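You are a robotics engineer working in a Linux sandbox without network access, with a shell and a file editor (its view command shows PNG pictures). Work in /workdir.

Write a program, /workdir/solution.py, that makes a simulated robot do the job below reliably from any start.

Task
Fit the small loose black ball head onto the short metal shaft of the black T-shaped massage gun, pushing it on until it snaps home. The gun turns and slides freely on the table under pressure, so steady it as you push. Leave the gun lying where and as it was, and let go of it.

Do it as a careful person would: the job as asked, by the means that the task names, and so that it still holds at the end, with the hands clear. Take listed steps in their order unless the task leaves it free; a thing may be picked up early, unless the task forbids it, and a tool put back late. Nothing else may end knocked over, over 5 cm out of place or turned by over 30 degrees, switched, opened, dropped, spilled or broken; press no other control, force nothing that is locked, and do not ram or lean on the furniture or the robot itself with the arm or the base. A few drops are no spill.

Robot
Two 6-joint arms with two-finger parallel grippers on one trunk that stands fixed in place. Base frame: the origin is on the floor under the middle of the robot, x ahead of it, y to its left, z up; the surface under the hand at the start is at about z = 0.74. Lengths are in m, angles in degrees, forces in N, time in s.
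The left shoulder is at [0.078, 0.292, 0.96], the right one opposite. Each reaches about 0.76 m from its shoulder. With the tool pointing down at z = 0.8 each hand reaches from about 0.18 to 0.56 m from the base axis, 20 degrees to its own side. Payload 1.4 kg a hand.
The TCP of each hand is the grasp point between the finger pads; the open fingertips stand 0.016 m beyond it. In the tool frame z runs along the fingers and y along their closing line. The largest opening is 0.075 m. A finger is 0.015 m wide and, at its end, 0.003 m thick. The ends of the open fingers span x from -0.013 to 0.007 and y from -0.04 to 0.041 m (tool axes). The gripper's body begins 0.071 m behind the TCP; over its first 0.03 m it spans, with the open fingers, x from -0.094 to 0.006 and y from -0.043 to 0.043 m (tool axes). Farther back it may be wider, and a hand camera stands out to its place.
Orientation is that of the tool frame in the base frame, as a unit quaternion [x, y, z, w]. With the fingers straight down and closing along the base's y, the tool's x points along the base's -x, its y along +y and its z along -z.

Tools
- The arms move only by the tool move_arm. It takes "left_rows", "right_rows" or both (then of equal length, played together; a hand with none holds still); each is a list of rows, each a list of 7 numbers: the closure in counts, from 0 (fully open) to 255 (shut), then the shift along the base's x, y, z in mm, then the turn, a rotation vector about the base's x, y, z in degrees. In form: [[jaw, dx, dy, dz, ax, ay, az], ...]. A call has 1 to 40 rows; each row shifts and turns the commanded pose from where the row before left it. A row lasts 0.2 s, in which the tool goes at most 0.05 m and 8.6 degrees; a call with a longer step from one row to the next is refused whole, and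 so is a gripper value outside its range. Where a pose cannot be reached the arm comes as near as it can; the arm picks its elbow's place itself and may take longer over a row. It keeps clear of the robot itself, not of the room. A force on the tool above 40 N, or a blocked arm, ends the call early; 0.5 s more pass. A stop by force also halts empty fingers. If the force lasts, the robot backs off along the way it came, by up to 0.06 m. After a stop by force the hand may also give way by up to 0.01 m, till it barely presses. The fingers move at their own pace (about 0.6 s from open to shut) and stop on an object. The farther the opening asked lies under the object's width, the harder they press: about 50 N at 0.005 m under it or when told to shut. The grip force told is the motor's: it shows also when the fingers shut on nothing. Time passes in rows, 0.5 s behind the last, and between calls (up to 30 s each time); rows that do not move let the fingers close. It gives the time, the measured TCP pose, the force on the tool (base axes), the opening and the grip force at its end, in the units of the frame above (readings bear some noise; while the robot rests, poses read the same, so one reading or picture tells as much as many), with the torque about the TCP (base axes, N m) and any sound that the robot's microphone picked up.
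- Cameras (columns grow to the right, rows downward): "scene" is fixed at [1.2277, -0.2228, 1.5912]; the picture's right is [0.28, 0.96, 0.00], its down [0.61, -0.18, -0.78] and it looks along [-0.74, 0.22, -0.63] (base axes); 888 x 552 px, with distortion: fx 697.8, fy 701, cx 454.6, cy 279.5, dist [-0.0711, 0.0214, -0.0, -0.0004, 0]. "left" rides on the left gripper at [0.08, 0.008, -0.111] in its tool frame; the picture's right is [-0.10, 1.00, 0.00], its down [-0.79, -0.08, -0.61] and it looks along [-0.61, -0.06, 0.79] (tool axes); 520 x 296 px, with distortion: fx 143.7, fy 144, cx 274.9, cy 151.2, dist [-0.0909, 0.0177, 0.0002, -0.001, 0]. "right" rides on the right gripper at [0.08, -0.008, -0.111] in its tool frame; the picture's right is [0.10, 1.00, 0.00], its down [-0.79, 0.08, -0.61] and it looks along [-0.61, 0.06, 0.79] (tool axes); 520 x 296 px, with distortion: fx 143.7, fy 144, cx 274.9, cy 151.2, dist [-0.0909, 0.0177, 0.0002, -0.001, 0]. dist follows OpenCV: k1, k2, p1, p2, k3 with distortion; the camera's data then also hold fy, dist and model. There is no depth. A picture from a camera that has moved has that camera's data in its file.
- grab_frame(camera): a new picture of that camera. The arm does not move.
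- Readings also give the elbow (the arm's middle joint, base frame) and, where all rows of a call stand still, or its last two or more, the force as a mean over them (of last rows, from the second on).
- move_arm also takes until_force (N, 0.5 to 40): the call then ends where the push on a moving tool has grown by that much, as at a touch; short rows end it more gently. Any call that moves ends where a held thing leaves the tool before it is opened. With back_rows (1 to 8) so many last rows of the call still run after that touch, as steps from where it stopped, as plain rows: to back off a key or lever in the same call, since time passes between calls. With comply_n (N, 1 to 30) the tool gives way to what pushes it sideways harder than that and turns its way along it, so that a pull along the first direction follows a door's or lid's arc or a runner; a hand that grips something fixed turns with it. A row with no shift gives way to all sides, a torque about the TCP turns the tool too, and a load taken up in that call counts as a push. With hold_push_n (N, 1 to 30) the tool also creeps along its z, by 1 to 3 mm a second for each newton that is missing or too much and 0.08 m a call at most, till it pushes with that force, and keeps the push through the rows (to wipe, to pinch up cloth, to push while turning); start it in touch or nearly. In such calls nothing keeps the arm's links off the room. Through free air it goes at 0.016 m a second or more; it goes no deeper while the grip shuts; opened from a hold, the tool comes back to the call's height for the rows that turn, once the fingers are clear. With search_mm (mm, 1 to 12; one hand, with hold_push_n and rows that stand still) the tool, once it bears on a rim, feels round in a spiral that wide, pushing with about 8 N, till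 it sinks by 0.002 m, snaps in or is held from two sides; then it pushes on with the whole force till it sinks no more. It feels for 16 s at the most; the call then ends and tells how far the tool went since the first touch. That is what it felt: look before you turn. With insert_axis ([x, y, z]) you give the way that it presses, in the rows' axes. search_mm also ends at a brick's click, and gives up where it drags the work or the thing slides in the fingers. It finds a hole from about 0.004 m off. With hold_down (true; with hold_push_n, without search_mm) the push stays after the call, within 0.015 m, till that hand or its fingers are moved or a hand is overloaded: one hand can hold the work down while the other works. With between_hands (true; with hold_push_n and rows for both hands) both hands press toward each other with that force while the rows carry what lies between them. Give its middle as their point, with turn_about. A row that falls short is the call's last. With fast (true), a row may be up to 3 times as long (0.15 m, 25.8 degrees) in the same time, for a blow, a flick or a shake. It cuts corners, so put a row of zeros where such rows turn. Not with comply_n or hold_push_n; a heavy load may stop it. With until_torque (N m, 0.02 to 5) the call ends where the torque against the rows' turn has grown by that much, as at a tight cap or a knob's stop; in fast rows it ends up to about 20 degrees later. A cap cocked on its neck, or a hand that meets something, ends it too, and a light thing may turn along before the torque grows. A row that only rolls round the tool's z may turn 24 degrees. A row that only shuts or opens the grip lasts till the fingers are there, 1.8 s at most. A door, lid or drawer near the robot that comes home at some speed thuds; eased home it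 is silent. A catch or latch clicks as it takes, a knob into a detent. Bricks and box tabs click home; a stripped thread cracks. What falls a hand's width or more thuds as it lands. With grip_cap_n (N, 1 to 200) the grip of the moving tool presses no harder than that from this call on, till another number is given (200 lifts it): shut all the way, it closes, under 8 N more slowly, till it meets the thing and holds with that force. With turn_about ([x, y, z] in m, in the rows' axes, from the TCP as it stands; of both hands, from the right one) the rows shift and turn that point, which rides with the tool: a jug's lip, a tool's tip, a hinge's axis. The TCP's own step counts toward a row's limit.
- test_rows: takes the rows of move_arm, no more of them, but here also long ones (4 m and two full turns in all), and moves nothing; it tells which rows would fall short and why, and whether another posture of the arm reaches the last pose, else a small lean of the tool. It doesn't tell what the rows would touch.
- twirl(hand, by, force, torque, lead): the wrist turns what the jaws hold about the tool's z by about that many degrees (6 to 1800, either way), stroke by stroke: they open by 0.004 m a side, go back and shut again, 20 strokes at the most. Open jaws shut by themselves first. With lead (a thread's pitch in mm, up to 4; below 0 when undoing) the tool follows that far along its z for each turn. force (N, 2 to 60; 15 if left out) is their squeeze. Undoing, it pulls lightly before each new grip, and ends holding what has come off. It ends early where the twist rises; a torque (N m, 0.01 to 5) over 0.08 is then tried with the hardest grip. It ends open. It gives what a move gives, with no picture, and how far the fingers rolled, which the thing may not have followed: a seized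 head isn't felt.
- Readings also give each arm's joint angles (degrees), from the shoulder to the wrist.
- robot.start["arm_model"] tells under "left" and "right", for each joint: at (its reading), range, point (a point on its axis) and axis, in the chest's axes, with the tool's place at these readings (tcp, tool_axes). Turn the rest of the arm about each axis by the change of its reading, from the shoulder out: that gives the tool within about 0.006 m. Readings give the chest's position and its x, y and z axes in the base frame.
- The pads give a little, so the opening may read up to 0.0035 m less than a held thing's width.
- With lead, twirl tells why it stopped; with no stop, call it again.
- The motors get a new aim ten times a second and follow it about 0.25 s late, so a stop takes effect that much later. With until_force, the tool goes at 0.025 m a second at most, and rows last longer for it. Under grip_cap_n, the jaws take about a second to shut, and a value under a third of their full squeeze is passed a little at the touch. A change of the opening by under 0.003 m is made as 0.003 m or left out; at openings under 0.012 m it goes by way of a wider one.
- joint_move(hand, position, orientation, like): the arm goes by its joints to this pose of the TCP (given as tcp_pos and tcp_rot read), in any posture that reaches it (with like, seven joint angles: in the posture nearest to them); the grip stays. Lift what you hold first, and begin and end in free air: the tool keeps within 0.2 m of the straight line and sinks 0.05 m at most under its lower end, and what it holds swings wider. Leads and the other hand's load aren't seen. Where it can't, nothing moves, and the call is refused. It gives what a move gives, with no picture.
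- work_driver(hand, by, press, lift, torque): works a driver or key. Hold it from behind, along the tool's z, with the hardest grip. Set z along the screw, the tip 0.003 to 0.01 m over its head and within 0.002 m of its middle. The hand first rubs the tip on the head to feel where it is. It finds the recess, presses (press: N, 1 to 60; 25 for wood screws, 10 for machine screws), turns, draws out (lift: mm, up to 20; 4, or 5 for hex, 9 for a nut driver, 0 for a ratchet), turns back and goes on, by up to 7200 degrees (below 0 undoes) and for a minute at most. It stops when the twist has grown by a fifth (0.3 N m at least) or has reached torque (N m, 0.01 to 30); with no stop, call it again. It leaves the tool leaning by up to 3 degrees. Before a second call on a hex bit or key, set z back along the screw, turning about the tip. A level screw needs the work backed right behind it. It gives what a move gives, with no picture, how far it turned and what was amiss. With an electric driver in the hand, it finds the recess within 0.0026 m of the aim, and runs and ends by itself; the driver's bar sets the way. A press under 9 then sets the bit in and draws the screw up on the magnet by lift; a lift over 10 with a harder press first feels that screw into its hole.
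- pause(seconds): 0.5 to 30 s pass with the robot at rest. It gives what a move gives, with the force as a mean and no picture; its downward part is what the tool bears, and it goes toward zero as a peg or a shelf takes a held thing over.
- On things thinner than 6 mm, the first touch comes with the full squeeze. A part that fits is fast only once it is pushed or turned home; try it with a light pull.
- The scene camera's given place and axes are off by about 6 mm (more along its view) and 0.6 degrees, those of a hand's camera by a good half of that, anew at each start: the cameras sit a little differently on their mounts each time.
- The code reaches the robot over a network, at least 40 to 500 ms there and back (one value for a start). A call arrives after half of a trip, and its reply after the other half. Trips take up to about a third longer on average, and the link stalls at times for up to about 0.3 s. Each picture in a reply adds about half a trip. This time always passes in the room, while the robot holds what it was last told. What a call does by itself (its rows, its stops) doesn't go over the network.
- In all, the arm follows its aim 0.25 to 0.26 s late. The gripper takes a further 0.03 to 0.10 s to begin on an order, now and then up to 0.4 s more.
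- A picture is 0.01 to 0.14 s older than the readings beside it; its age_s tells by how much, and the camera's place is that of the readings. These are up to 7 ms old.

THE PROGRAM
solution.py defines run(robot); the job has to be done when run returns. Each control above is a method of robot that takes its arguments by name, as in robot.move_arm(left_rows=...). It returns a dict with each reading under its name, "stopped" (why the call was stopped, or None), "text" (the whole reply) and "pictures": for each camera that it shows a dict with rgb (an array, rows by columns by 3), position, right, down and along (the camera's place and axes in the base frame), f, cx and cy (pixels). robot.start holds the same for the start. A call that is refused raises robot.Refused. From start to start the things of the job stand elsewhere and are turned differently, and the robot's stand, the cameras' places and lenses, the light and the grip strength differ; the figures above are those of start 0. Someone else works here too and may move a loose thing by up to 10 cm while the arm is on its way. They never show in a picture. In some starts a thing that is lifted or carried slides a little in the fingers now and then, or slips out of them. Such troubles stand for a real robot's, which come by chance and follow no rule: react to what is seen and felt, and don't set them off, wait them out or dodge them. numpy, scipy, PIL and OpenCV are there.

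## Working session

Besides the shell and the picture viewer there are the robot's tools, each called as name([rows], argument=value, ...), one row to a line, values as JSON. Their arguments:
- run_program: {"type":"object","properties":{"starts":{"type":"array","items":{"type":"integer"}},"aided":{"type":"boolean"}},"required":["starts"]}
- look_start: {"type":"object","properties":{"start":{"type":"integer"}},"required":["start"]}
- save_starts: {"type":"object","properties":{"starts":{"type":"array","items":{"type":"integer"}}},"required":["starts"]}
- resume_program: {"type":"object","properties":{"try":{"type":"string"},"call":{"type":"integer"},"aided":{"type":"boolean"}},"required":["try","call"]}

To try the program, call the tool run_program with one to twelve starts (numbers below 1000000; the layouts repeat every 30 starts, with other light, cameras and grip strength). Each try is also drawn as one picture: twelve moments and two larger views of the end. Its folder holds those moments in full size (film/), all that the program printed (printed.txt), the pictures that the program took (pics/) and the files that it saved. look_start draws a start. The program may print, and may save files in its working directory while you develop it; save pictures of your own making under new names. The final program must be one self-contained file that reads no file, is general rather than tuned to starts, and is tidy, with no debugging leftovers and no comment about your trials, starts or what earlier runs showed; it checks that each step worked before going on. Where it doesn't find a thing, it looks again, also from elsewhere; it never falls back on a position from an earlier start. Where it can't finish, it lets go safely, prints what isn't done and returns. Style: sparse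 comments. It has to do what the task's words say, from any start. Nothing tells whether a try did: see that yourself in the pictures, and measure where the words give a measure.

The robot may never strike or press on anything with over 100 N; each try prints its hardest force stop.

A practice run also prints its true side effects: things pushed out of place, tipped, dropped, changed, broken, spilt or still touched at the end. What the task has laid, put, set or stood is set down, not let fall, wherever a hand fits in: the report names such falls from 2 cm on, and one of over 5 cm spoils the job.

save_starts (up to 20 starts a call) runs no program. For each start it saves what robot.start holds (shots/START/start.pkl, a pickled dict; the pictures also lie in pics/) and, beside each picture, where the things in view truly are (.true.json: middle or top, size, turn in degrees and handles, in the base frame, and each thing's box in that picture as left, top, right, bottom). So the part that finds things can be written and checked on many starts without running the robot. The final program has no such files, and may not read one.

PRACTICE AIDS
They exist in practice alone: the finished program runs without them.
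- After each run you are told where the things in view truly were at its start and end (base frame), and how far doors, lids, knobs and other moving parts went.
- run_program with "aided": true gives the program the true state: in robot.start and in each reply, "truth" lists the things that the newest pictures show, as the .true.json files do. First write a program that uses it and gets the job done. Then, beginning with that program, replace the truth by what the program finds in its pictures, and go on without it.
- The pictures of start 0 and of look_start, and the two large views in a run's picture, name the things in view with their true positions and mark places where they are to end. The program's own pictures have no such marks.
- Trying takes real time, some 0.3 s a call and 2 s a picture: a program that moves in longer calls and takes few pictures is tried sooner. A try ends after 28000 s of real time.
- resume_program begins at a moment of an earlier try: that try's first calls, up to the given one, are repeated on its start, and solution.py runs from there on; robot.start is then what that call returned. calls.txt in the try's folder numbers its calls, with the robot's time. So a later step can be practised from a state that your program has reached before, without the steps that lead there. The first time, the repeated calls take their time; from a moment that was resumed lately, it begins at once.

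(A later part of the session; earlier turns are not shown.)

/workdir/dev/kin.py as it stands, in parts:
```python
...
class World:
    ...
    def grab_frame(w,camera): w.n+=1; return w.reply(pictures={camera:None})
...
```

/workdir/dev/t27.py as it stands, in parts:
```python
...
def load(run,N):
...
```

run_program(starts=[165,166,167,168,169,170,171,172,173,174,175,176], aided=false)

```text
start 165: the program ran to its end; ended at 82 s after 63 calls; force stops 0; side effects: none; picture: runs/072_start165/film.png
truly, at the start (base frame, m): massage gun middle [0.331, 0.058, 0.76], turned -55.0 degrees; ball head middle [0.37, -0.06, 0.755], turned -90.0 degrees; mate cup middle [0.558, -0.217, 0.788], turned -90.0 degrees; flask cup middle [0.558, -0.315, 0.972], turned -70.0 degrees; vacuum flask middle [0.558, -0.315, 0.857], turned -70.0 degrees; flat side panel middle [0.615, 0.269, 0.74], its own corners [[0.508, 0.327, 0.74], [0.507, 0.215, 0.74], [0.721, 0.211, 0.74], [0.723, 0.323, 0.74]], 100% lying open; phone middle [0.647, -0.07, 0.79], turned -130.0 degrees; flat side panel middle [0.676, 0.261, 0.741], its own corners [[0.572, 0.323, 0.741], [0.565, 0.212, 0.741], [0.78, 0.199, 0.74], [0.787, 0.31, 0.74]], 100% lying open; inner tier steel tube middle [0.567, 0.552, 0.951], turned -164.0 degrees; panel sleeve middle [0.566, 0.556, 0.951], turned -164.0 degrees; pen middle [0.55, -0.41, 0.745], turned -30.0 degrees; inner tier side panel middle [0.566, 0.556, 0.85], its own corners [[0.55, 0.61, 0.758], [0.582, 0.502, 0.758], [0.582, 0.502, 0.942], [0.55, 0.61, 0.942]], 5% lying open; carton lid middle [0.733, -0.138, 0.795], turned to -0.0 degrees (shut 0.0, open 170.0)
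truly, at the end (base frame, m): massage gun middle [0.331, 0.059, 0.76], turned -55.0 degrees; ball head middle [0.412, 0.025, 0.761], turned -92.0 degrees; mate cup middle [0.558, -0.217, 0.788], turned -90.0 degrees; vacuum flask middle [0.558, -0.315, 0.857], turned -70.0 degrees; phone middle [0.647, -0.07, 0.79], turned -130.0 degrees; pen middle [0.55, -0.41, 0.745], turned -30.0 degrees; carton lid middle [0.733, -0.138, 0.795], turned to -0.0 degrees (shut 0.0, open 170.0); green carton middle [0.733, -0.138, 0.767], turned -129.0 degrees; black case middle [0.695, -0.316, 0.767], turned -130.0 degrees; flat side panel middle [0.676, 0.261, 0.741], its own corners [[0.572, 0.323, 0.741], [0.565, 0.212, 0.741], [0.78, 0.199, 0.74], [0.787, 0.31, 0.74]], 100% lying open; loose steel tube middle [0.729, 0.054, 0.745], turned -90.0 degrees
truly, parts that move: carton lid turns from 0 (shut) to 170 (open) degrees: -0 at the start, -0 to -0 on the way, -0 at the end

start 166: the program ran to its end; ended at 114 s after 101 calls; force stops 0; side effects: none; picture: runs/072_start166/film.png
truly, at the start (base frame, m): massage gun middle [0.4, 0.205, 0.76], turned 122.0 degrees; ball head middle [0.37, -0.06, 0.755], turned -90.0 degrees; mate cup middle [0.558, -0.217, 0.788], turned -90.0 degrees; flat side panel middle [0.615, 0.269, 0.74], its own corners [[0.509, 0.327, 0.74], [0.507, 0.215, 0.74], [0.722, 0.211, 0.74], [0.724, 0.323, 0.74]], 100% lying open; flask cup middle [0.558, -0.315, 0.972], turned -70.0 degrees; phone middle [0.647, -0.07, 0.79], turned -130.0 degrees; inner tier steel tube middle [0.567, 0.552, 0.951], turned -164.0 degrees; panel sleeve middle [0.566, 0.556, 0.951], turned -164.0 degrees; vacuum flask middle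 [0.558, -0.315, 0.857], turned -70.0 degrees; inner tier side panel middle [0.566, 0.556, 0.85], its own corners [[0.55, 0.61, 0.758], [0.582, 0.502, 0.758], [0.582, 0.502, 0.942], [0.55, 0.61, 0.942]], 5% lying open; flat side panel middle [0.676, 0.261, 0.741], its own corners [[0.572, 0.323, 0.741], [0.565, 0.212, 0.741], [0.78, 0.198, 0.74], [0.787, 0.31, 0.74]], 100% lying open; panel sleeve middle [0.566, 0.556, 0.748], turned -164.0 degrees
truly, at the end (base frame, m): massage gun middle [0.303, 0.211, 0.76], turned 121.0 degrees; ball head middle [0.225, 0.251, 0.761], turned -23.0 degrees; flat side panel middle [0.615, 0.269, 0.74], its own corners [[0.509, 0.327, 0.74], [0.507, 0.215, 0.74], [0.722, 0.211, 0.74], [0.724, 0.323, 0.74]], 100% lying open; inner tier side panel middle [0.566, 0.556, 0.85], its own corners [[0.55, 0.61, 0.758], [0.582, 0.502, 0.758], [0.582, 0.502, 0.942], [0.55, 0.61, 0.942]], 5% lying open; inner tier steel tube middle [0.567, 0.552, 0.748], turned -164.0 degrees; inner tier steel tube middle [0.567, 0.552, 0.951], turned -164.0 degrees; panel sleeve middle [0.566, 0.556, 0.748], turned -164.0 degrees; panel sleeve middle [0.566, 0.556, 0.951], turned -164.0 degrees; flat side panel middle [0.676, 0.261, 0.741], its own corners [[0.572, 0.323, 0.741], [0.565, 0.212, 0.741], [0.78, 0.198, 0.74], [0.787, 0.31, 0.74]], 100% lying open
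truly, parts that move: carton lid turns from 0 (shut) to 170 (open) degrees: -0 at the start, -0 to -0 on the way, -0 at the end

start 167: the program ran to its end; ended at 144 s after 103 calls; force stops 0; side effects: none; picture: runs/072_start167/film.png
truly, at the start (base frame, m): massage gun middle [0.399, 0.15, 0.76], turned 2.0 degrees; ball head middle [0.47, -0.06, 0.755], turned -90.0 degrees; flat side panel middle [0.715, 0.269, 0.74], its own corners [[0.609, 0.327, 0.74], [0.607, 0.215, 0.74], [0.822, 0.211, 0.74], [0.824, 0.323, 0.74]], 100% lying open
truly, at the end (base frame, m): massage gun middle [0.397, 0.148, 0.76], turned 0.0 degrees; ball head middle [0.472, 0.195, 0.761], turned -163.0 degrees; inner tier side panel middle [0.666, 0.556, 0.85], its own corners [[0.65, 0.61, 0.758], [0.682, 0.502, 0.758], [0.682, 0.502, 0.942], [0.65, 0.61, 0.942]], 5% lying open; inner tier steel tube middle [0.667, 0.552, 0.748], turned -164.0 degrees; panel sleeve middle [0.666, 0.556, 0.748], turned -164.0 degrees; panel sleeve middle [0.666, 0.556, 0.951], turned -164.0 degrees; flat side panel middle [0.715, 0.269, 0.74], its own corners [[0.609, 0.327, 0.74], [0.607, 0.215, 0.74], [0.822, 0.211, 0.74], [0.824, 0.323, 0.74]], 100% lying open; middle tier side panel middle [0.618, 0.721, 0.85], its own corners [[0.602, 0.775, 0.758], [0.634, 0.667, 0.758], [0.634, 0.667, 0.942], [0.602, 0.775, 0.942]], 6% lying open; middle tier steel tube middle [0.619, 0.717, 0.748], turned -164.0 degrees; panel sleeve middle [0.618, 0.721, 0.748], turned -164.0 degrees; panel sleeve middle [0.618, 0.721, 0.951], turned -164.0 degrees; flat side panel middle [0.776, 0.261, 0.741], its own corners [[0.672, 0.323, 0.741], [0.665, 0.212, 0.741], [0.88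, 0.198, 0.74], [0.887, 0.31, 0.74]], 100% lying open
truly, parts that move: carton lid turns from 0 (shut) to 170 (open) degrees: -0 at the start, -0 to -0 on the way, -0 at the end

start 168: the program ran to its end; ended at 203 s after 186 calls; force stops 0; side effects: none; picture: runs/072_start168/film.png
truly, at the start (base frame, m): massage gun middle [0.547, 0.091, 0.76], turned 128.0 degrees; ball head middle [0.47, -0.06, 0.755], turned -90.0 degrees; flask cup middle [0.658, -0.315, 0.972], turned -70.0 degrees; mate cup middle [0.658, -0.217, 0.788], turned -90.0 degrees; vacuum flask middle [0.658, -0.315, 0.857], turned -70.0 degrees
truly, at the end (base frame, m): massage gun middle [0.544, 0.089, 0.76], turned 127.0 degrees; ball head middle [0.462, 0.12, 0.761], turned -179.0 degrees; flat side panel middle [0.715, 0.269, 0.74], its own corners [[0.609, 0.327, 0.74], [0.607, 0.215, 0.74], [0.822, 0.211, 0.74], [0.824, 0.323, 0.74]], 100% lying open; phone middle [0.747, -0.07, 0.79], turned -130.0 degrees; flat side panel middle [0.776, 0.261, 0.741], its own corners [[0.672, 0.323, 0.741], [0.665, 0.212, 0.741], [0.88, 0.198, 0.74], [0.887, 0.31, 0.74]], 100% lying open; loose steel tube middle [0.829, 0.053, 0.745], turned -90.0 degrees; mate cup middle [0.658, -0.217, 0.788], turned -90.0 degrees; loose steel tube middle [0.841, 0.028, 0.745], turned -92.0 degrees; loose steel tube middle [0.87, 0.04, 0.745], turned -92.0 degrees; inner tier side panel middle [0.666, 0.556, 0.85], its own corners [[0.65, 0.61, 0.758], [0.682, 0.502, 0.758], [0.682, 0.502, 0.942], [0.65, 0.61, 0.942]], 5% lying open; loose steel tube middle [0.875, 0.008, 0.745], turned -92.0 degrees; carton lid middle [0.833, -0.138, 0.795], turned to -0.0 degrees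 (shut 0.0, open 170.0); panel sleeve middle [0.666, 0.556, 0.748], turned -164.0 degrees; green carton middle [0.833, -0.138, 0.767], turned -130.0 degrees; inner tier steel tube middle [0.667, 0.552, 0.951], turned -164.0 degrees; panel sleeve middle [0.666, 0.556, 0.951], turned -164.0 degrees
truly, parts that move: carton lid turns from 0 (shut) to 170 (open) degrees: -0 at the start, -0 to -0 on the way, -0 at the end

start 169: the program ran to its end; ended at 98 s after 73 calls; force stops 0; side effects: none; picture: runs/072_start169/film.png
truly, at the start (base frame, m): massage gun middle [0.443, 0.149, 0.76], turned 139.0 degrees; ball head middle [0.47, -0.06, 0.755], turned -90.0 degrees; flat side panel middle [0.715, 0.269, 0.74], its own corners [[0.609, 0.327, 0.74], [0.607, 0.215, 0.74], [0.822, 0.211, 0.74], [0.824, 0.323, 0.74]], 100% lying open
truly, at the end (base frame, m): massage gun middle [0.444, 0.152, 0.76], turned 139.0 degrees; ball head middle [0.357, 0.165, 0.761], turned -104.0 degrees; flat side panel middle [0.715, 0.269, 0.74], its own corners [[0.609, 0.327, 0.74], [0.607, 0.215, 0.74], [0.822, 0.211, 0.74], [0.824, 0.323, 0.74]], 100% lying open; mate cup middle [0.658, -0.217, 0.788], turned -90.0 degrees; phone middle [0.747, -0.07, 0.79], turned -130.0 degrees; flat side panel middle [0.776, 0.261, 0.741], its own corners [[0.672, 0.323, 0.741], [0.665, 0.212, 0.741], [0.88, 0.198, 0.74], [0.887, 0.31, 0.74]], 100% lying open; vacuum flask middle [0.658, -0.315, 0.857], turned -70.0 degrees; flask cup middle [0.658, -0.315, 0.972], turned -70.0 degrees; inner tier steel tube middle [0.667, 0.552, 0.951], turned -164.0 degrees; panel sleeve middle [0.666, 0.556, 0.951], turned -164.0 degrees; inner tier side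 panel middle [0.666, 0.556, 0.85], its own corners [[0.65, 0.61, 0.758], [0.682, 0.502, 0.758], [0.682, 0.502, 0.942], [0.65, 0.61, 0.942]], 5% lying open
truly, parts that move: carton lid turns from 0 (shut) to 170 (open) degrees: -0 at the start, -0 to -0 on the way, -0 at the end

start 170: the program ran to its end; ended at 83 s after 68 calls; force stops 0; side effects: none; picture: runs/072_start170/film.png
truly, at the start (base frame, m): massage gun middle [0.404, 0.072, 0.76], turned 46.0 degrees; ball head middle [0.47, -0.11, 0.755], turned -90.0 degrees; flat side panel middle [0.715, 0.219, 0.74], its own corners [[0.609, 0.277, 0.74], [0.607, 0.165, 0.74], [0.822, 0.161, 0.74], [0.824, 0.273, 0.74]], 100% lying open; flask cup middle [0.658, -0.365, 0.972], turned -70.0 degrees; mate cup middle [0.658, -0.267, 0.788], turned -90.0 degrees; vacuum flask middle [0.658, -0.365, 0.857], turned -70.0 degrees
truly, at the end (base frame, m): massage gun middle [0.405, 0.071, 0.76], turned 46.0 degrees; ball head middle [0.424, 0.158, 0.761], turned -23.0 degrees; flat side panel middle [0.715, 0.219, 0.74], its own corners [[0.609, 0.277, 0.74], [0.607, 0.165, 0.74], [0.822, 0.161, 0.74], [0.824, 0.273, 0.74]], 100% lying open; flat side panel middle [0.776, 0.211, 0.741], its own corners [[0.672, 0.273, 0.741], [0.665, 0.162, 0.741], [0.88, 0.148, 0.74], [0.887, 0.26, 0.74]], 100% lying open; inner tier side panel middle [0.666, 0.506, 0.85], its own corners [[0.65, 0.56, 0.758], [0.682, 0.452, 0.758], [0.682, 0.452, 0.942], [0.65, 0.56, 0.942]], 5% lying open; phone middle [0.747, -0.12, 0.79], turned -130.0 degrees; mate cup middle [0.658, -0.267, 0.788], turned -90.0 degrees; loose steel tube middle [0.829, 0.003, 0.745], turned -90.0 degrees
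truly, parts that move: carton lid turns from 0 (shut) to 170 (open) degrees: -0 at the start, -0 to -0 on the way, -0 at the end

start 171: the program ran to its end; ended at 566 s after 586 calls; force stops 0; side effects: none; picture: runs/072_start171/film.png
truly, at the start (base frame, m): massage gun middle [0.426, 0.162, 0.76], turned -83.0 degrees; ball head middle [0.42, -0.11, 0.755], turned -90.0 degrees; mate cup middle [0.608, -0.267, 0.788], turned -90.0 degrees; flat side panel middle [0.665, 0.219, 0.74], its own corners [[0.559, 0.277, 0.74], [0.557, 0.165, 0.74], [0.772, 0.161, 0.74], [0.774, 0.273, 0.74]], 100% lying open; flask cup middle [0.608, -0.365, 0.972], turned -70.0 degrees; phone middle [0.697, -0.12, 0.79], turned -130.0 degrees; vacuum flask middle [0.608, -0.365, 0.857], turned -70.0 degrees; inner tier steel tube middle [0.617, 0.502, 0.951], turned -164.0 degrees; panel sleeve middle [0.616, 0.506, 0.951], turned -164.0 degrees; inner tier side panel middle [0.616, 0.506, 0.85], its own corners [[0.6, 0.56, 0.758], [0.632, 0.452, 0.758], [0.632, 0.452, 0.942], [0.6, 0.56, 0.942]], 5% lying open; flat side panel middle [0.726, 0.211, 0.741], its own corners [[0.622, 0.273, 0.741], [0.615, 0.162, 0.741], [0.83, 0.148, 0.74], [0.837, 0.26, 0.74]], 100% lying open
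truly, at the end (base frame, m): massage gun middle [0.341, 0.17, 0.76], turned -80.0 degrees; ball head middle [0.438, -0.104, 0.754], turned 109.0 degrees; mate cup middle [0.608, -0.267, 0.788], turned -90.0 degrees; flat side panel middle [0.665, 0.219, 0.74], its own corners [[0.559, 0.277, 0.74], [0.557, 0.165, 0.74], [0.772, 0.161, 0.74], [0.774, 0.273, 0.74]], 100% lying open; inner tier side panel middle [0.616, 0.506, 0.85], its own corners [[0.6, 0.56, 0.758], [0.632, 0.452, 0.758], [0.632, 0.452, 0.942], [0.6, 0.56, 0.942]], 5% lying open; inner tier steel tube middle [0.617, 0.502, 0.748], turned -164.0 degrees; panel sleeve middle [0.616, 0.506, 0.748], turned -164.0 degrees; phone middle [0.697, -0.12, 0.79], turned -130.0 degrees; flask cup middle [0.608, -0.365, 0.972], turned -70.0 degrees; flat side panel middle [0.726, 0.211, 0.741], its own corners [[0.622, 0.273, 0.741], [0.615, 0.162, 0.741], [0.83, 0.148, 0.74], [0.837, 0.26, 0.74]], 100% lying open; middle tier side panel middle [0.568, 0.671, 0.85], its own corners [[0.552, 0.725, 0.758], [0.584, 0.617, 0.758], [0.584, 0.617, 0.942], [0.552, 0.725, 0.942]], 6% lying open; carton lid middle [0.783, -0.188, 0.795], turned to -0.0 degrees (shut 0.0, open 170.0); middle tier steel tube middle [0.569, 0.667, 0.748], turned -164.0 degrees
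truly, parts that move: carton lid turns from 0 (shut) to 170 (open) degrees: -0 at the start, -0 to -0 on the way, -0 at the end
Not done: the ball head is not fitted (no posture lets both hands work on the gun).

start 172: the program ran to its end; ended at 262 s after 174 calls; force stops 0; side effects: none; picture: runs/072_start172/film.png
truly, at the start (base frame, m): massage gun middle [0.448, 0.161, 0.76], turned -89.0 degrees; ball head middle [0.42, -0.06, 0.755], turned -90.0 degrees; flat side panel middle [0.665, 0.269, 0.74], its own corners [[0.559, 0.327, 0.74], [0.557, 0.215, 0.74], [0.772, 0.211, 0.74], [0.774, 0.323, 0.74]], 100% lying open; inner tier steel tube middle [0.617, 0.552, 0.951], turned -164.0 degrees; panel sleeve middle [0.616, 0.556, 0.951], turned -164.0 degrees; inner tier side panel middle [0.616, 0.556, 0.85], its own corners [[0.6, 0.61, 0.758], [0.632, 0.502, 0.758], [0.632, 0.502, 0.942], [0.6, 0.61, 0.942]], 5% lying open; flat side panel middle [0.726, 0.261, 0.741], its own corners [[0.622, 0.323, 0.741], [0.615, 0.212, 0.741], [0.83, 0.198, 0.74], [0.837, 0.31, 0.74]], 100% lying open; panel sleeve middle [0.616, 0.556, 0.748], turned -164.0 degrees; mate cup middle [0.608, -0.217, 0.788], turned -90.0 degrees; flask cup middle [0.608, -0.315, 0.972], turned -70.0 degrees
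truly, at the end (base frame, m): massage gun middle [0.453, 0.163, 0.76], turned -89.0 degrees; ball head middle [0.501, 0.09, 0.761], turned -138.0 degrees; flat side panel middle [0.665, 0.269, 0.74], its own corners [[0.559, 0.327, 0.74], [0.557, 0.215, 0.74], [0.772, 0.211, 0.74], [0.774, 0.323, 0.74]], 100% lying open; mate cup middle [0.608, -0.217, 0.788], turned -90.0 degrees; flat side panel middle [0.726, 0.261, 0.741], its own corners [[0.622, 0.323, 0.741], [0.615, 0.212, 0.741], [0.83, 0.198, 0.74], [0.837, 0.31, 0.74]], 100% lying open; vacuum flask middle [0.608, -0.315, 0.857], turned -70.0 degrees; phone middle [0.697, -0.07, 0.79], turned -130.0 degrees; flask cup middle [0.608, -0.315, 0.972], turned -70.0 degrees; loose steel tube middle [0.779, 0.053, 0.745], turned -90.0 degrees; pen middle [0.6, -0.41, 0.745], turned -30.0 degrees; inner tier side panel middle [0.616, 0.556, 0.85], its own corners [[0.6, 0.61, 0.758], [0.632, 0.502, 0.758], [0.632, 0.502, 0.942], [0.6, 0.61, 0.942]], 5% lying open; carton lid middle [0.783, -0.138, 0.795], turned to -0.0 degrees (shut 0.0, open 170.0); panel sleeve middle [0.616, 0.556, 0.951], turned -164.0 degrees; panel sleeve middle [0.616, 0.556, 0.748], turned -164.0 degrees; green carton middle [0.783, -0.138, 0.767], turned -130.0 degrees
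truly, parts that move: carton lid turns from 0 (shut) to 170 (open) degrees: -0 at the start, -0 to -0 on the way, -0 at the end

start 173: the program ran to its end; ended at 173 s after 135 calls; force stops 0; side effects: none; picture: runs/072_start173/film.png
truly, at the start (base frame, m): massage gun middle [0.342, 0.153, 0.76], turned 135.0 degrees; ball head middle [0.42, -0.06, 0.755], turned -90.0 degrees; panel sleeve middle [0.616, 0.556, 0.951], turned -164.0 degrees; flat side panel middle [0.665, 0.269, 0.74], its own corners [[0.559, 0.327, 0.74], [0.557, 0.215, 0.74], [0.772, 0.211, 0.74], [0.774, 0.323, 0.74]], 100% lying open; mate cup middle [0.608, -0.217, 0.788], turned -90.0 degrees; flask cup middle [0.608, -0.315, 0.972], turned -70.0 degrees; inner tier side panel middle [0.616, 0.556, 0.85], its own corners [[0.6, 0.61, 0.758], [0.632, 0.502, 0.758], [0.632, 0.502, 0.942], [0.6, 0.61, 0.942]], 5% lying open
truly, at the end (base frame, m): massage gun middle [0.341, 0.148, 0.76], turned 134.0 degrees; ball head middle [0.255, 0.168, 0.761], turned -19.0 degrees; flat side panel middle [0.665, 0.269, 0.74], its own corners [[0.559, 0.327, 0.74], [0.557, 0.215, 0.74], [0.772, 0.211, 0.74], [0.774, 0.323, 0.74]], 100% lying open; inner tier side panel middle [0.616, 0.556, 0.85], its own corners [[0.6, 0.61, 0.758], [0.632, 0.502, 0.758], [0.632, 0.502, 0.942], [0.6, 0.61, 0.942]], 5% lying open; inner tier steel tube middle [0.617, 0.552, 0.748], turned -164.0 degrees; panel sleeve middle [0.616, 0.556, 0.748], turned -164.0 degrees; mate cup middle [0.608, -0.217, 0.788], turned -90.0 degrees; flat side panel middle [0.726, 0.261, 0.741], its own corners [[0.622, 0.323, 0.741], [0.615, 0.212, 0.741], [0.83, 0.198, 0.74], [0.837,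 0.31, 0.74]], 100% lying open; phone middle [0.697, -0.07, 0.79], turned -130.0 degrees
truly, parts that move: carton lid turns from 0 (shut) to 170 (open) degrees: -0 at the start, -0 to -0 on the way, -0 at the end

start 174: the program ran to its end; ended at 151 s after 136 calls; force stops 0; side effects: none; picture: runs/072_start174/film.png
truly, at the start (base frame, m): massage gun middle [0.464, 0.203, 0.76], turned -7.0 degrees; ball head middle [0.42, -0.06, 0.755], turned -90.0 degrees; inner tier steel tube middle [0.617, 0.552, 0.951], turned -164.0 degrees; panel sleeve middle [0.616, 0.556, 0.951], turned -164.0 degrees; inner tier side panel middle [0.616, 0.556, 0.85], its own corners [[0.6, 0.61, 0.758], [0.632, 0.502, 0.758], [0.632, 0.502, 0.942], [0.6, 0.61, 0.942]], 5% lying open; flat side panel middle [0.665, 0.269, 0.74], its own corners [[0.559, 0.327, 0.74], [0.557, 0.215, 0.74], [0.772, 0.211, 0.74], [0.774, 0.323, 0.74]], 100% lying open; inner tier steel tube middle [0.617, 0.552, 0.748], turned -164.0 degrees; panel sleeve middle [0.616, 0.556, 0.748], turned -164.0 degrees; flat side panel middle [0.726, 0.261, 0.741], its own corners [[0.622, 0.323, 0.741], [0.615, 0.212, 0.741], [0.83, 0.198, 0.74], [0.837, 0.31, 0.74]], 100% lying open; mate cup middle [0.608, -0.217, 0.788], turned -90.0 degrees; middle tier steel tube middle [0.569, 0.717, 0.951], turned -164.0 degrees; panel sleeve middle [0.568, 0.721, 0.951], turned -164.0 degrees; middle tier side panel middle [0.568, 0.721, 0.85], its own corners [[0.552, 0.775, 0.758], [0.584, 0.667, 0.758], [0.584, 0.667, 0.942], [0.552, 0.775, 0.942]], 6% lying open; flask cup middle [0.608, -0.315, 0.972], turned -70.0 degrees
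truly, at the end (base frame, m): massage gun middle [0.462, 0.2, 0.76], turned -8.0 degrees; ball head middle [0.542, 0.236, 0.761], turned -5.0 degrees; phone middle [0.697, -0.07, 0.79], turned -130.0 degrees; mate cup middle [0.608, -0.217, 0.788], turned -90.0 degrees; flat side panel middle [0.665, 0.269, 0.74], its own corners [[0.559, 0.327, 0.74], [0.557, 0.215, 0.74], [0.772, 0.211, 0.74], [0.774, 0.323, 0.74]], 100% lying open; loose steel tube middle [0.779, 0.053, 0.745], turned -90.0 degrees; loose steel tube middle [0.791, 0.028, 0.745], turned -92.0 degrees; carton lid middle [0.783, -0.138, 0.795], turned to -0.0 degrees (shut 0.0, open 170.0); loose steel tube middle [0.82, 0.04, 0.745], turned -92.0 degrees; flat side panel middle [0.726, 0.261, 0.741], its own corners [[0.622, 0.323, 0.741], [0.615, 0.212, 0.741], [0.83, 0.198, 0.74], [0.837, 0.31, 0.74]], 100% lying open; green carton middle [0.783, -0.138, 0.767], turned -130.0 degrees; vacuum flask middle [0.608, -0.315, 0.857], turned -70.0 degrees; loose steel tube middle [0.825, 0.008, 0.745], turned -92.0 degrees; flask cup middle [0.608, -0.315, 0.972], turned -70.0 degrees; inner tier side panel middle [0.616, 0.556, 0.85], its own corners [[0.6, 0.61, 0.758], [0.632, 0.502, 0.758], [0.632, 0.502, 0.942], [0.6, 0.61, 0.942]], 5% lying open; inner tier steel tube middle [0.617, 0.552, 0.951], turned -164.0 degrees
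truly, parts that move: carton lid turns from 0 (shut) to 170 (open) degrees: -0 at the start, -0 to -0 on the way, -0 at the end

start 175: the program ran to its end; ended at 118 s after 85 calls; force stops 0; side effects: none; picture: runs/072_start175/film.png
truly, at the start (base frame, m): massage gun middle [0.348, 0.03, 0.76], turned 143.0 degrees; ball head middle [0.42, -0.11, 0.755], turned -90.0 degrees; mate cup middle [0.608, -0.267, 0.788], turned -90.0 degrees; flask cup middle [0.608, -0.365, 0.972], turned -70.0 degrees; vacuum flask middle [0.608, -0.365, 0.857], turned -70.0 degrees; phone middle [0.697, -0.12, 0.79], turned -130.0 degrees; pen middle [0.6, -0.46, 0.745], turned -30.0 degrees; flat side panel middle [0.665, 0.219, 0.74], its own corners [[0.559, 0.277, 0.74], [0.557, 0.165, 0.74], [0.772, 0.161, 0.74], [0.774, 0.273, 0.74]], 100% lying open
truly, at the end (base frame, m): massage gun middle [0.348, 0.029, 0.76], turned 141.0 degrees; ball head middle [0.261, 0.04, 0.761], turned -15.0 degrees; phone middle [0.697, -0.12, 0.79], turned -130.0 degrees; mate cup middle [0.608, -0.267, 0.788], turned -90.0 degrees; flat side panel middle [0.665, 0.219, 0.74], its own corners [[0.559, 0.277, 0.74], [0.557, 0.165, 0.74], [0.772, 0.161, 0.74], [0.774, 0.273, 0.74]], 100% lying open; vacuum flask middle [0.608, -0.365, 0.857], turned -70.0 degrees; loose steel tube middle [0.779, 0.003, 0.745], turned -90.0 degrees; loose steel tube middle [0.791, -0.022, 0.745], turned -92.0 degrees; carton lid middle [0.783, -0.188, 0.795], turned to -0.0 degrees (shut 0.0, open 170.0); flat side panel middle [0.726, 0.211, 0.741], its own corners [[0.622, 0.273, 0.741], [0.615, 0.162, 0.741], [0.83, 0.148, 0.74], [0.837, 0.26, 0.74]], 100% lying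 open; green carton middle [0.783, -0.188, 0.767], turned -130.0 degrees; loose steel tube middle [0.82, -0.01, 0.745], turned -92.0 degrees; loose steel tube middle [0.825, -0.042, 0.745], turned -92.0 degrees
truly, parts that move: carton lid turns from 0 (shut) to 170 (open) degrees: -0 at the start, -0 to -0 on the way, -0 at the end

start 176: the program ran to its end; ended at 110 s after 87 calls; force stops 0; side effects: none; picture: runs/072_start176/film.png
truly, at the start (base frame, m): massage gun middle [0.496, 0.076, 0.76], turned 10.0 degrees; ball head middle [0.42, -0.11, 0.755], turned -90.0 degrees; flask cup middle [0.608, -0.365, 0.972], turned -70.0 degrees; flat side panel middle [0.665, 0.219, 0.74], its own corners [[0.559, 0.277, 0.74], [0.557, 0.165, 0.74], [0.772, 0.161, 0.74], [0.774, 0.273, 0.74]], 100% lying open; mate cup middle [0.608, -0.267, 0.788], turned -90.0 degrees
truly, at the end (base frame, m): massage gun middle [0.495, 0.076, 0.76], turned 10.0 degrees; ball head middle [0.56, 0.136, 0.761], turned -128.0 degrees; flat side panel middle [0.665, 0.219, 0.74], its own corners [[0.559, 0.277, 0.74], [0.557, 0.165, 0.74], [0.772, 0.161, 0.74], [0.774, 0.273, 0.74]], 100% lying open; inner tier steel tube middle [0.617, 0.502, 0.748], turned -164.0 degrees; panel sleeve middle [0.616, 0.506, 0.748], turned -164.0 degrees; inner tier side panel middle [0.616, 0.506, 0.85], its own corners [[0.6, 0.56, 0.758], [0.632, 0.452, 0.758], [0.632, 0.452, 0.942], [0.6, 0.56, 0.942]], 5% lying open; panel sleeve middle [0.616, 0.506, 0.951], turned -164.0 degrees; flat side panel middle [0.726, 0.211, 0.741], its own corners [[0.622, 0.273, 0.741], [0.615, 0.162, 0.741], [0.83, 0.148, 0.74], [0.837, 0.26, 0.74]], 100% lying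 open; phone middle [0.697, -0.12, 0.79], turned -130.0 degrees; loose steel tube middle [0.779, 0.003, 0.745], turned -90.0 degrees; middle tier steel tube middle [0.569, 0.667, 0.748], turned -164.0 degrees; loose steel tube middle [0.791, -0.022, 0.745], turned -92.0 degrees; panel sleeve middle [0.568, 0.671, 0.748], turned -164.0 degrees; middle tier side panel middle [0.568, 0.671, 0.85], its own corners [[0.552, 0.725, 0.758], [0.584, 0.617, 0.758], [0.584, 0.617, 0.942], [0.552, 0.725, 0.942]], 6% lying open; loose steel tube middle [0.82, -0.01, 0.745], turned -92.0 degrees; mate cup middle [0.608, -0.267, 0.788], turned -90.0 degrees
truly, parts that move: carton lid turns from 0 (shut) to 170 (open) degrees: -0 at the start, -0 to -0 on the way, -0 at the end
```

View /workdir/runs/072_start171/film.png

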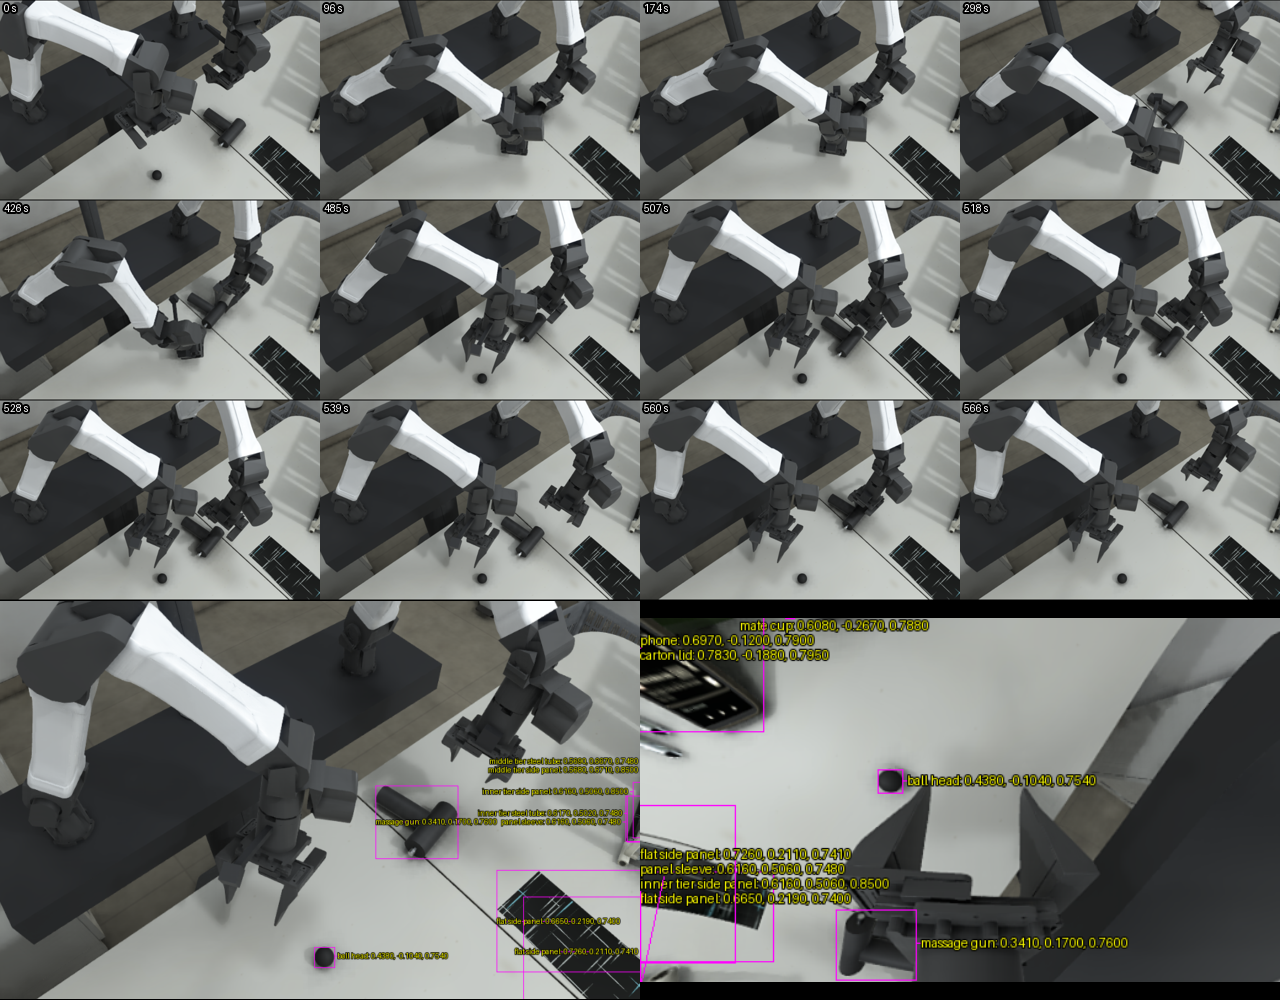

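```bash
cd /workdir/runs; ls 072_start171; python - <<'EOF'
import glob,os,json
fs=sorted(glob.glob('072_start171/pics/*.png'),key=lambda f:int(os.path.basename(f).split('_')[0]))
print(len(fs),' '.join(os.path.basename(f)[:-4].replace('_scene','S').replace('_left','L').replace('_right','R') for f in fs))
print(json.load(open(fs[10][:-3]+'json')).keys())
EOF
```

```text
calls.txt
film
film.png
pics
printed.txt
solution.py
282 000S 000L 000R 004L 005R 006S 007S 008S 011R 013R 015R 019R 022R 026R 027S 029L 032S 034L 036L 040L 041S 043L 046R 047L 048S 050R 054R 058R 059L 061S 063R 064L 071R 072L 076R 077L 079R 080L 083R 084L 088R 089L 091S 095R 096L 100R 101L 104R 105L 108R 109L 111R 112L 115R 116L 122R 123L 124S 126R 127L 128S 133R 134L 142R 143L 146R 147L 149R 150L 153R 154L 159L 160S 162L 163S 167S 168S 171L 173L 177L 180L 182L 183S 185L 187R 188L 189S 193R 198R 199L 200S 202R 203L 204S 206R 207L 208S 211R 212L 219R 220L 222R 223L 229R 230L 233R 234L 236R 237L 239R 240L 242R 243L 245R 246L 251R 252L 253S 255R 256L 257S 262R 263L 266R 267L 274R 275L 281R 282L 289R 290L 292R 293L 295R 296L 299R 300L 304R 305L 306S 309R 310L 311S 317R 318L 320R 321L 323R 324L 328R 329L 331R 332L 334R 335L 340L 341S 343L 344S 348S 349S 352L 354L 356L 361L 362S 364L 366R 367L 368S 371R 374R 375L 376S 382R 383L 387R 388L 390R 391L 393R 394L 399R 400L 401S 405R 406L 411R 412L 416R 417L 419R 420L 423R 424L 426R 427L 429R 430L 432R 433L 436R 437L 438S 440R 441L 442S 448R 449L 455R 456L 462R 463L 469R 470L 476R 477L 479R 480L 482R 483L 486R 487L 489R 490L 492R 493L 499S 500S 503R 510L 511R 512S 513S 516L 518L 520L 523L 524S 526L 529L 530S 533S 534S 537L 539L 542L 546L 547S 549L 552L 553S 556S 557S 561S 562S 565S 566S 569S 570S 573S 574S 577S 578S 581S 582S 585S 586S 589S 590S 594S 597L 599L 601L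 607L 608S 610L 612L 613S 615L 616S 620S
dict_keys(['position', 'right', 'down', 'along', 'f', 'cx', 'cy', 'fy', 'dist', 'model', 'age_s'])
```

```bash
cd /workdir/runs; python - <<'EOF'
from PIL import Image, ImageDraw
n=['013_right','015_right','019_right','022_right','026_right','054_right','058_right','063_right','071_right','076_right','079_right','083_right','095_right','100_right','104_right','108_right','111_right','115_right','142_right','149_right']
W,H=280,280
im=Image.new('RGB',(5*W,4*H))
for i,f in enumerate(n):
    p=Image.open(f'072_start171/pics/{f}.png').crop((195,50,345,200)).resize((W,H),Image.BICUBIC).point(lambda v:min(255,int(255*(v/255)**0.6))); ImageDraw.Draw(p).text((4,4),f,fill='yellow')
    im.paste(p,(i%5*W,i//5*H))
im.save('/workdir/dev/s171.png')
EOF
awk 'NR<=110{printf "%s%s ", $1,substr($4,1,1)}' 072_start171/calls.txt
cd /workdir; cat > solution.py <<'EOF'
import numpy as np
def run(robot):
    s=robot.start; r=robot.pause(seconds=0.5); T=[]
    for c in('scene','left','right'): T+=robot.grab_frame(camera=c)['truth']
    D={t['name']:t for t in T}; g,b=D['massage gun'],D['ball head']; a=np.radians(g['yaw']); G=np.array([[np.cos(a),-np.sin(a),0],[np.sin(a),np.cos(a),0],[0,0,1]])
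    print('gun',g['centre'],g['tilt'],g['yaw'],g['foot_top_z'],'ball',b['centre'],b['tilt'],b['yaw'])
    print('rel',((np.array(b['centre'])-g['centre'])@G-[.046,.047,.001]).round(4)*1000)
    for h in('left','right'): print(h,r[h+'_tcp_pos'],r[h+'_tcp_rot'],'F',(np.array(r.get(h+'_mean force',r[h+'_wrist_force']))@G).round(1),'T',(np.array(r[h+'_ft_torque'])@G).round(2),r[h+'_finger_gap'],r[h+'_grasp_force'])
    print(s.get('heard'),s.get('stopped'))
EOF
cp solution.py dev/probe2.py
```

```text
1m 2m 3g 4g 5g 6g 7g 8m 9g 10m 11g 12m 13g 14m 15m 16g 17m 18m 19g 20m 21m 22g 23g 24m 25g 26m 27g 28m 29g 30m 31g 32m 33m 34g 35g 36m 37g 38m 39g 40g 41g 42m 43g 44m 45m 46g 47m 48m 49m 50g 51g 52g 53m 54g 55g 56m 57m 58m 59m 60m 61g 62g 63m 64m 65g 66g 67m 68g 69g 70m 71g 72g 73m 74m 75m 76g 77g 78g 79m 80m 81m 82g 83g 84m 85m 86g 87g 88m 89m 90g 91g 92m 93g 94g 95m 96g 97g 98m 99g 100g 101m 102m 103m 104m 105g 106g 107g 108m 109g 110g 
```

View /workdir/dev/s171.png

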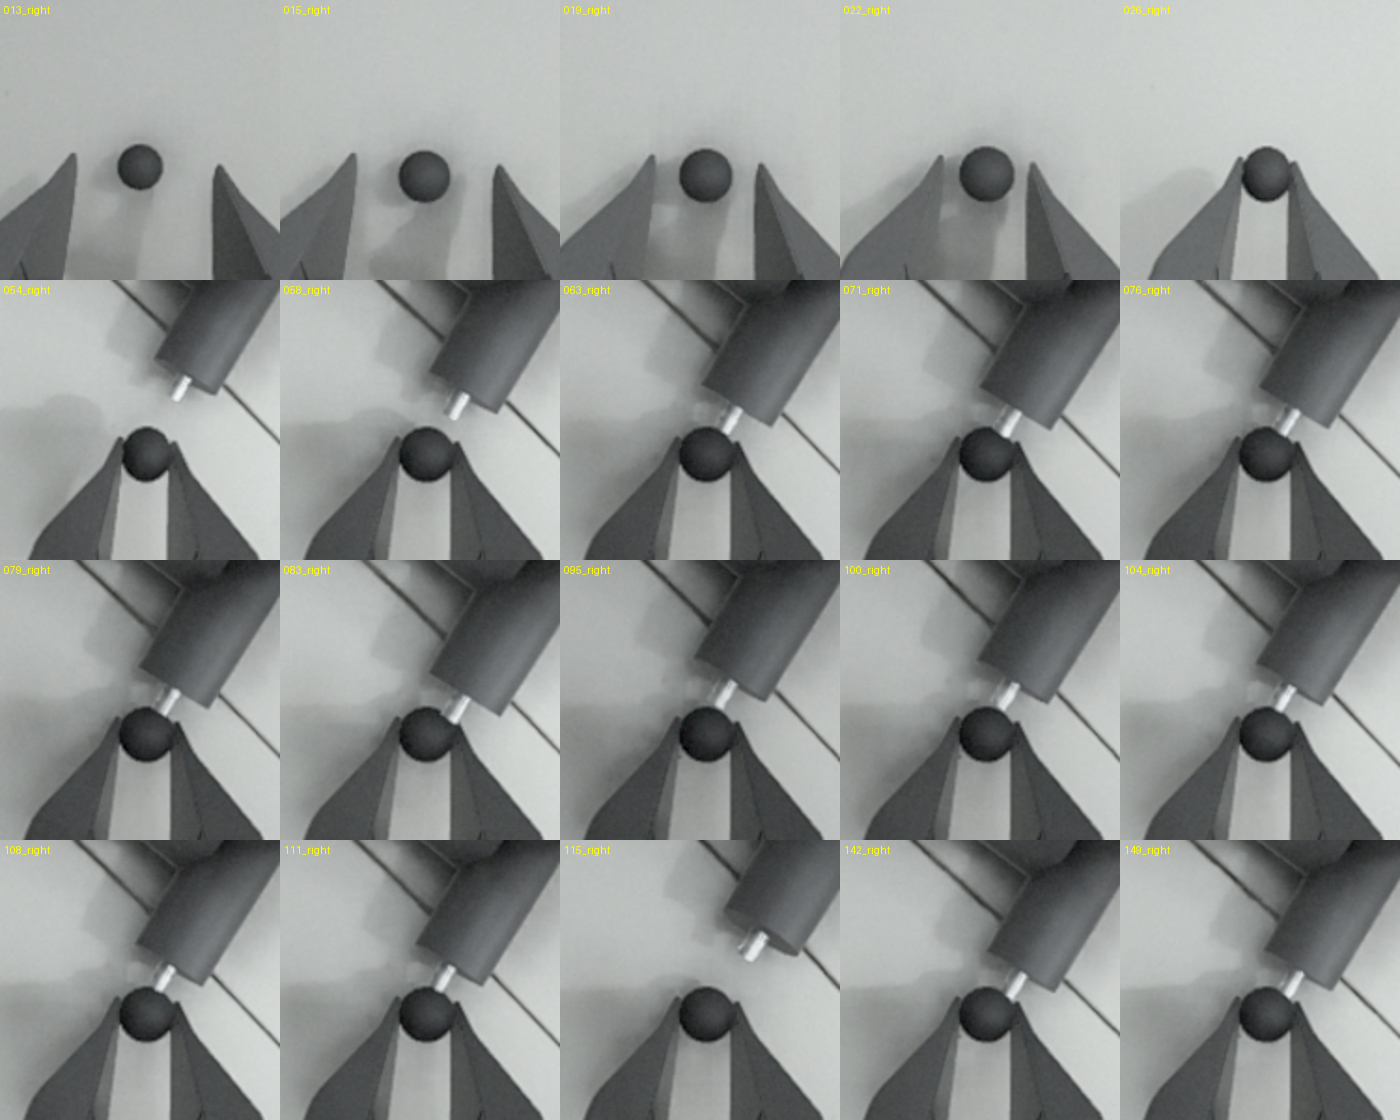

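resume_program(try="072_start171", call=21, aided=true)

```text
start 171: the program ran to its end; ended at 32 s after 4 calls; force stops 0; side effects: gun head is still touched; picture: runs/073_start171/film.png
truly, at the start (base frame, m): massage gun middle [0.426, 0.162, 0.76], turned -83.0 degrees; ball head middle [0.42, -0.11, 0.755], turned -90.0 degrees; mate cup middle [0.608, -0.267, 0.788], turned -90.0 degrees; flat side panel middle [0.665, 0.219, 0.74], its own corners [[0.559, 0.277, 0.74], [0.557, 0.165, 0.74], [0.772, 0.161, 0.74], [0.774, 0.273, 0.74]], 100% lying open; flask cup middle [0.608, -0.365, 0.972], turned -70.0 degrees; phone middle [0.697, -0.12, 0.79], turned -130.0 degrees; vacuum flask middle [0.608, -0.365, 0.857], turned -70.0 degrees; inner tier steel tube middle [0.617, 0.502, 0.951], turned -164.0 degrees; panel sleeve middle [0.616, 0.506, 0.951], turned -164.0 degrees; inner tier side panel middle [0.616, 0.506, 0.85], its own corners [[0.6, 0.56, 0.758], [0.632, 0.452, 0.758], [0.632, 0.452, 0.942], [0.6, 0.56, 0.942]], 5% lying open; flat side panel middle [0.726, 0.211, 0.741], its own corners [[0.622, 0.273, 0.741], [0.615, 0.162, 0.741], [0.83, 0.148, 0.74], [0.837, 0.26, 0.74]], 100% lying open
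truly, at the end (base frame, m): massage gun middle [0.426, 0.162, 0.76], turned -83.0 degrees; ball head middle [0.414, -0.111, 0.805], turned -90.0 degrees; mate cup middle [0.608, -0.267, 0.788], turned -90.0 degrees; phone middle [0.697, -0.12, 0.79], turned -130.0 degrees; vacuum flask middle [0.608, -0.365, 0.857], turned -70.0 degrees; panel sleeve middle [0.616, 0.506, 0.951], turned -164.0 degrees; flask cup middle [0.608, -0.365, 0.972], turned -70.0 degrees; inner tier side panel middle [0.616, 0.506, 0.85], its own corners [[0.6, 0.56, 0.758], [0.632, 0.452, 0.758], [0.632, 0.452, 0.942], [0.6, 0.56, 0.942]], 5% lying open; carton lid middle [0.783, -0.188, 0.795], turned to -0.0 degrees (shut 0.0, open 170.0); green carton middle [0.783, -0.188, 0.767], turned -130.0 degrees; loose steel tube middle [0.779, 0.003, 0.745], turned -90.0 degrees; loose steel tube middle [0.791, -0.022, 0.745], turned -92.0 degrees; pen middle [0.6, -0.46, 0.745], turned -30.0 degrees; black case middle [0.745, -0.366, 0.767], turned -130.0 degrees; loose steel tube middle [0.825, -0.042, 0.745], turned -92.0 degrees; flat side panel middle [0.665, 0.219, 0.74], its own corners [[0.559, 0.277, 0.74], [0.557, 0.165, 0.74], [0.772, 0.161, 0.74], [0.774, 0.273, 0.74]], 100% lying open
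truly, parts that move: carton lid turns from 0 (shut) to 170 (open) degrees: -0 at the start, -0 to -0 on the way, -0 at the end
gun [0.426, 0.162, 0.76] 1 -83.0 [0.737, 0.782] ball [0.414, -0.111, 0.805] 0 -90.0
rel [223.5 -92.2  44. ]
left [0.362, 0.3003, 1.0278] [0.0, 0.986, 0.002, 0.169] F [0.6 2.2 1. ] T [-0.   -0.03  0.01] 0.0751 0.1
right [0.4122, -0.1092, 0.8212] [0.679, 0.703, 0.161, -0.134] F [ 0.1  0.4 -2.6] T [ 0.05  0.04 -0.03] 0.0255 58.0
None None
```

resume_program(try="072_start171", call=60, aided=true)

```text
start 171: the program ran to its end; ended at 72 s after 4 calls; force stops 0; side effects: gun head is still touched; massage gun is still touched; picture: runs/074_start171/film.png
truly, at the start (base frame, m): massage gun middle [0.426, 0.162, 0.76], turned -83.0 degrees; ball head middle [0.42, -0.11, 0.755], turned -90.0 degrees; mate cup middle [0.608, -0.267, 0.788], turned -90.0 degrees; flat side panel middle [0.665, 0.219, 0.74], its own corners [[0.559, 0.277, 0.74], [0.557, 0.165, 0.74], [0.772, 0.161, 0.74], [0.774, 0.273, 0.74]], 100% lying open; flask cup middle [0.608, -0.365, 0.972], turned -70.0 degrees; phone middle [0.697, -0.12, 0.79], turned -130.0 degrees; vacuum flask middle [0.608, -0.365, 0.857], turned -70.0 degrees; inner tier steel tube middle [0.617, 0.502, 0.951], turned -164.0 degrees; panel sleeve middle [0.616, 0.506, 0.951], turned -164.0 degrees; inner tier side panel middle [0.616, 0.506, 0.85], its own corners [[0.6, 0.56, 0.758], [0.632, 0.452, 0.758], [0.632, 0.452, 0.942], [0.6, 0.56, 0.942]], 5% lying open; flat side panel middle [0.726, 0.211, 0.741], its own corners [[0.622, 0.273, 0.741], [0.615, 0.162, 0.741], [0.83, 0.148, 0.74], [0.837, 0.26, 0.74]], 100% lying open
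truly, at the end (base frame, m): massage gun middle [0.336, 0.165, 0.76], turned -81.0 degrees; ball head middle [0.395, 0.1, 0.758], turned -58.0 degrees; flat side panel middle [0.665, 0.219, 0.74], its own corners [[0.559, 0.277, 0.74], [0.557, 0.165, 0.74], [0.772, 0.161, 0.74], [0.774, 0.273, 0.74]], 100% lying open; flat side panel middle [0.726, 0.211, 0.741], its own corners [[0.622, 0.273, 0.741], [0.615, 0.162, 0.741], [0.83, 0.148, 0.74], [0.837, 0.26, 0.74]], 100% lying open; inner tier steel tube middle [0.617, 0.502, 0.748], turned -164.0 degrees; panel sleeve middle [0.616, 0.506, 0.748], turned -164.0 degrees; phone middle [0.697, -0.12, 0.79], turned -130.0 degrees; inner tier side panel middle [0.616, 0.506, 0.85], its own corners [[0.6, 0.56, 0.758], [0.632, 0.452, 0.758], [0.632, 0.452, 0.942], [0.6, 0.56, 0.942]], 5% lying open; loose steel tube middle [0.779, 0.003, 0.745], turned -90.0 degrees; loose steel tube middle [0.791, -0.022, 0.745], turned -92.0 degrees; loose steel tube middle [0.82, -0.01, 0.745], turned -92.0 degrees
truly, parts that move: carton lid turns from 0 (shut) to 170 (open) degrees: -0 at the start, -0 to -0 on the way, -0 at the end
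gun [0.336, 0.165, 0.76] 1 -81.0 [0.737, 0.782] ball [0.395, 0.1, 0.758] 18 -58.0
rel [27.4  1.1 -3. ]
left [0.3726, 0.2239, 0.7675] [0.608, 0.725, -0.262, 0.187] F [0.1 0.7 1.6] T [0.08 0.06 0.02] 0.0429 57.8
right [0.388, 0.1099, 0.7779] [0.426, 0.879, 0.208, -0.05] F [ 2.8 -4.1  0.7] T [0.05 0.07 0.02] 0.0284 57.5
None None
```

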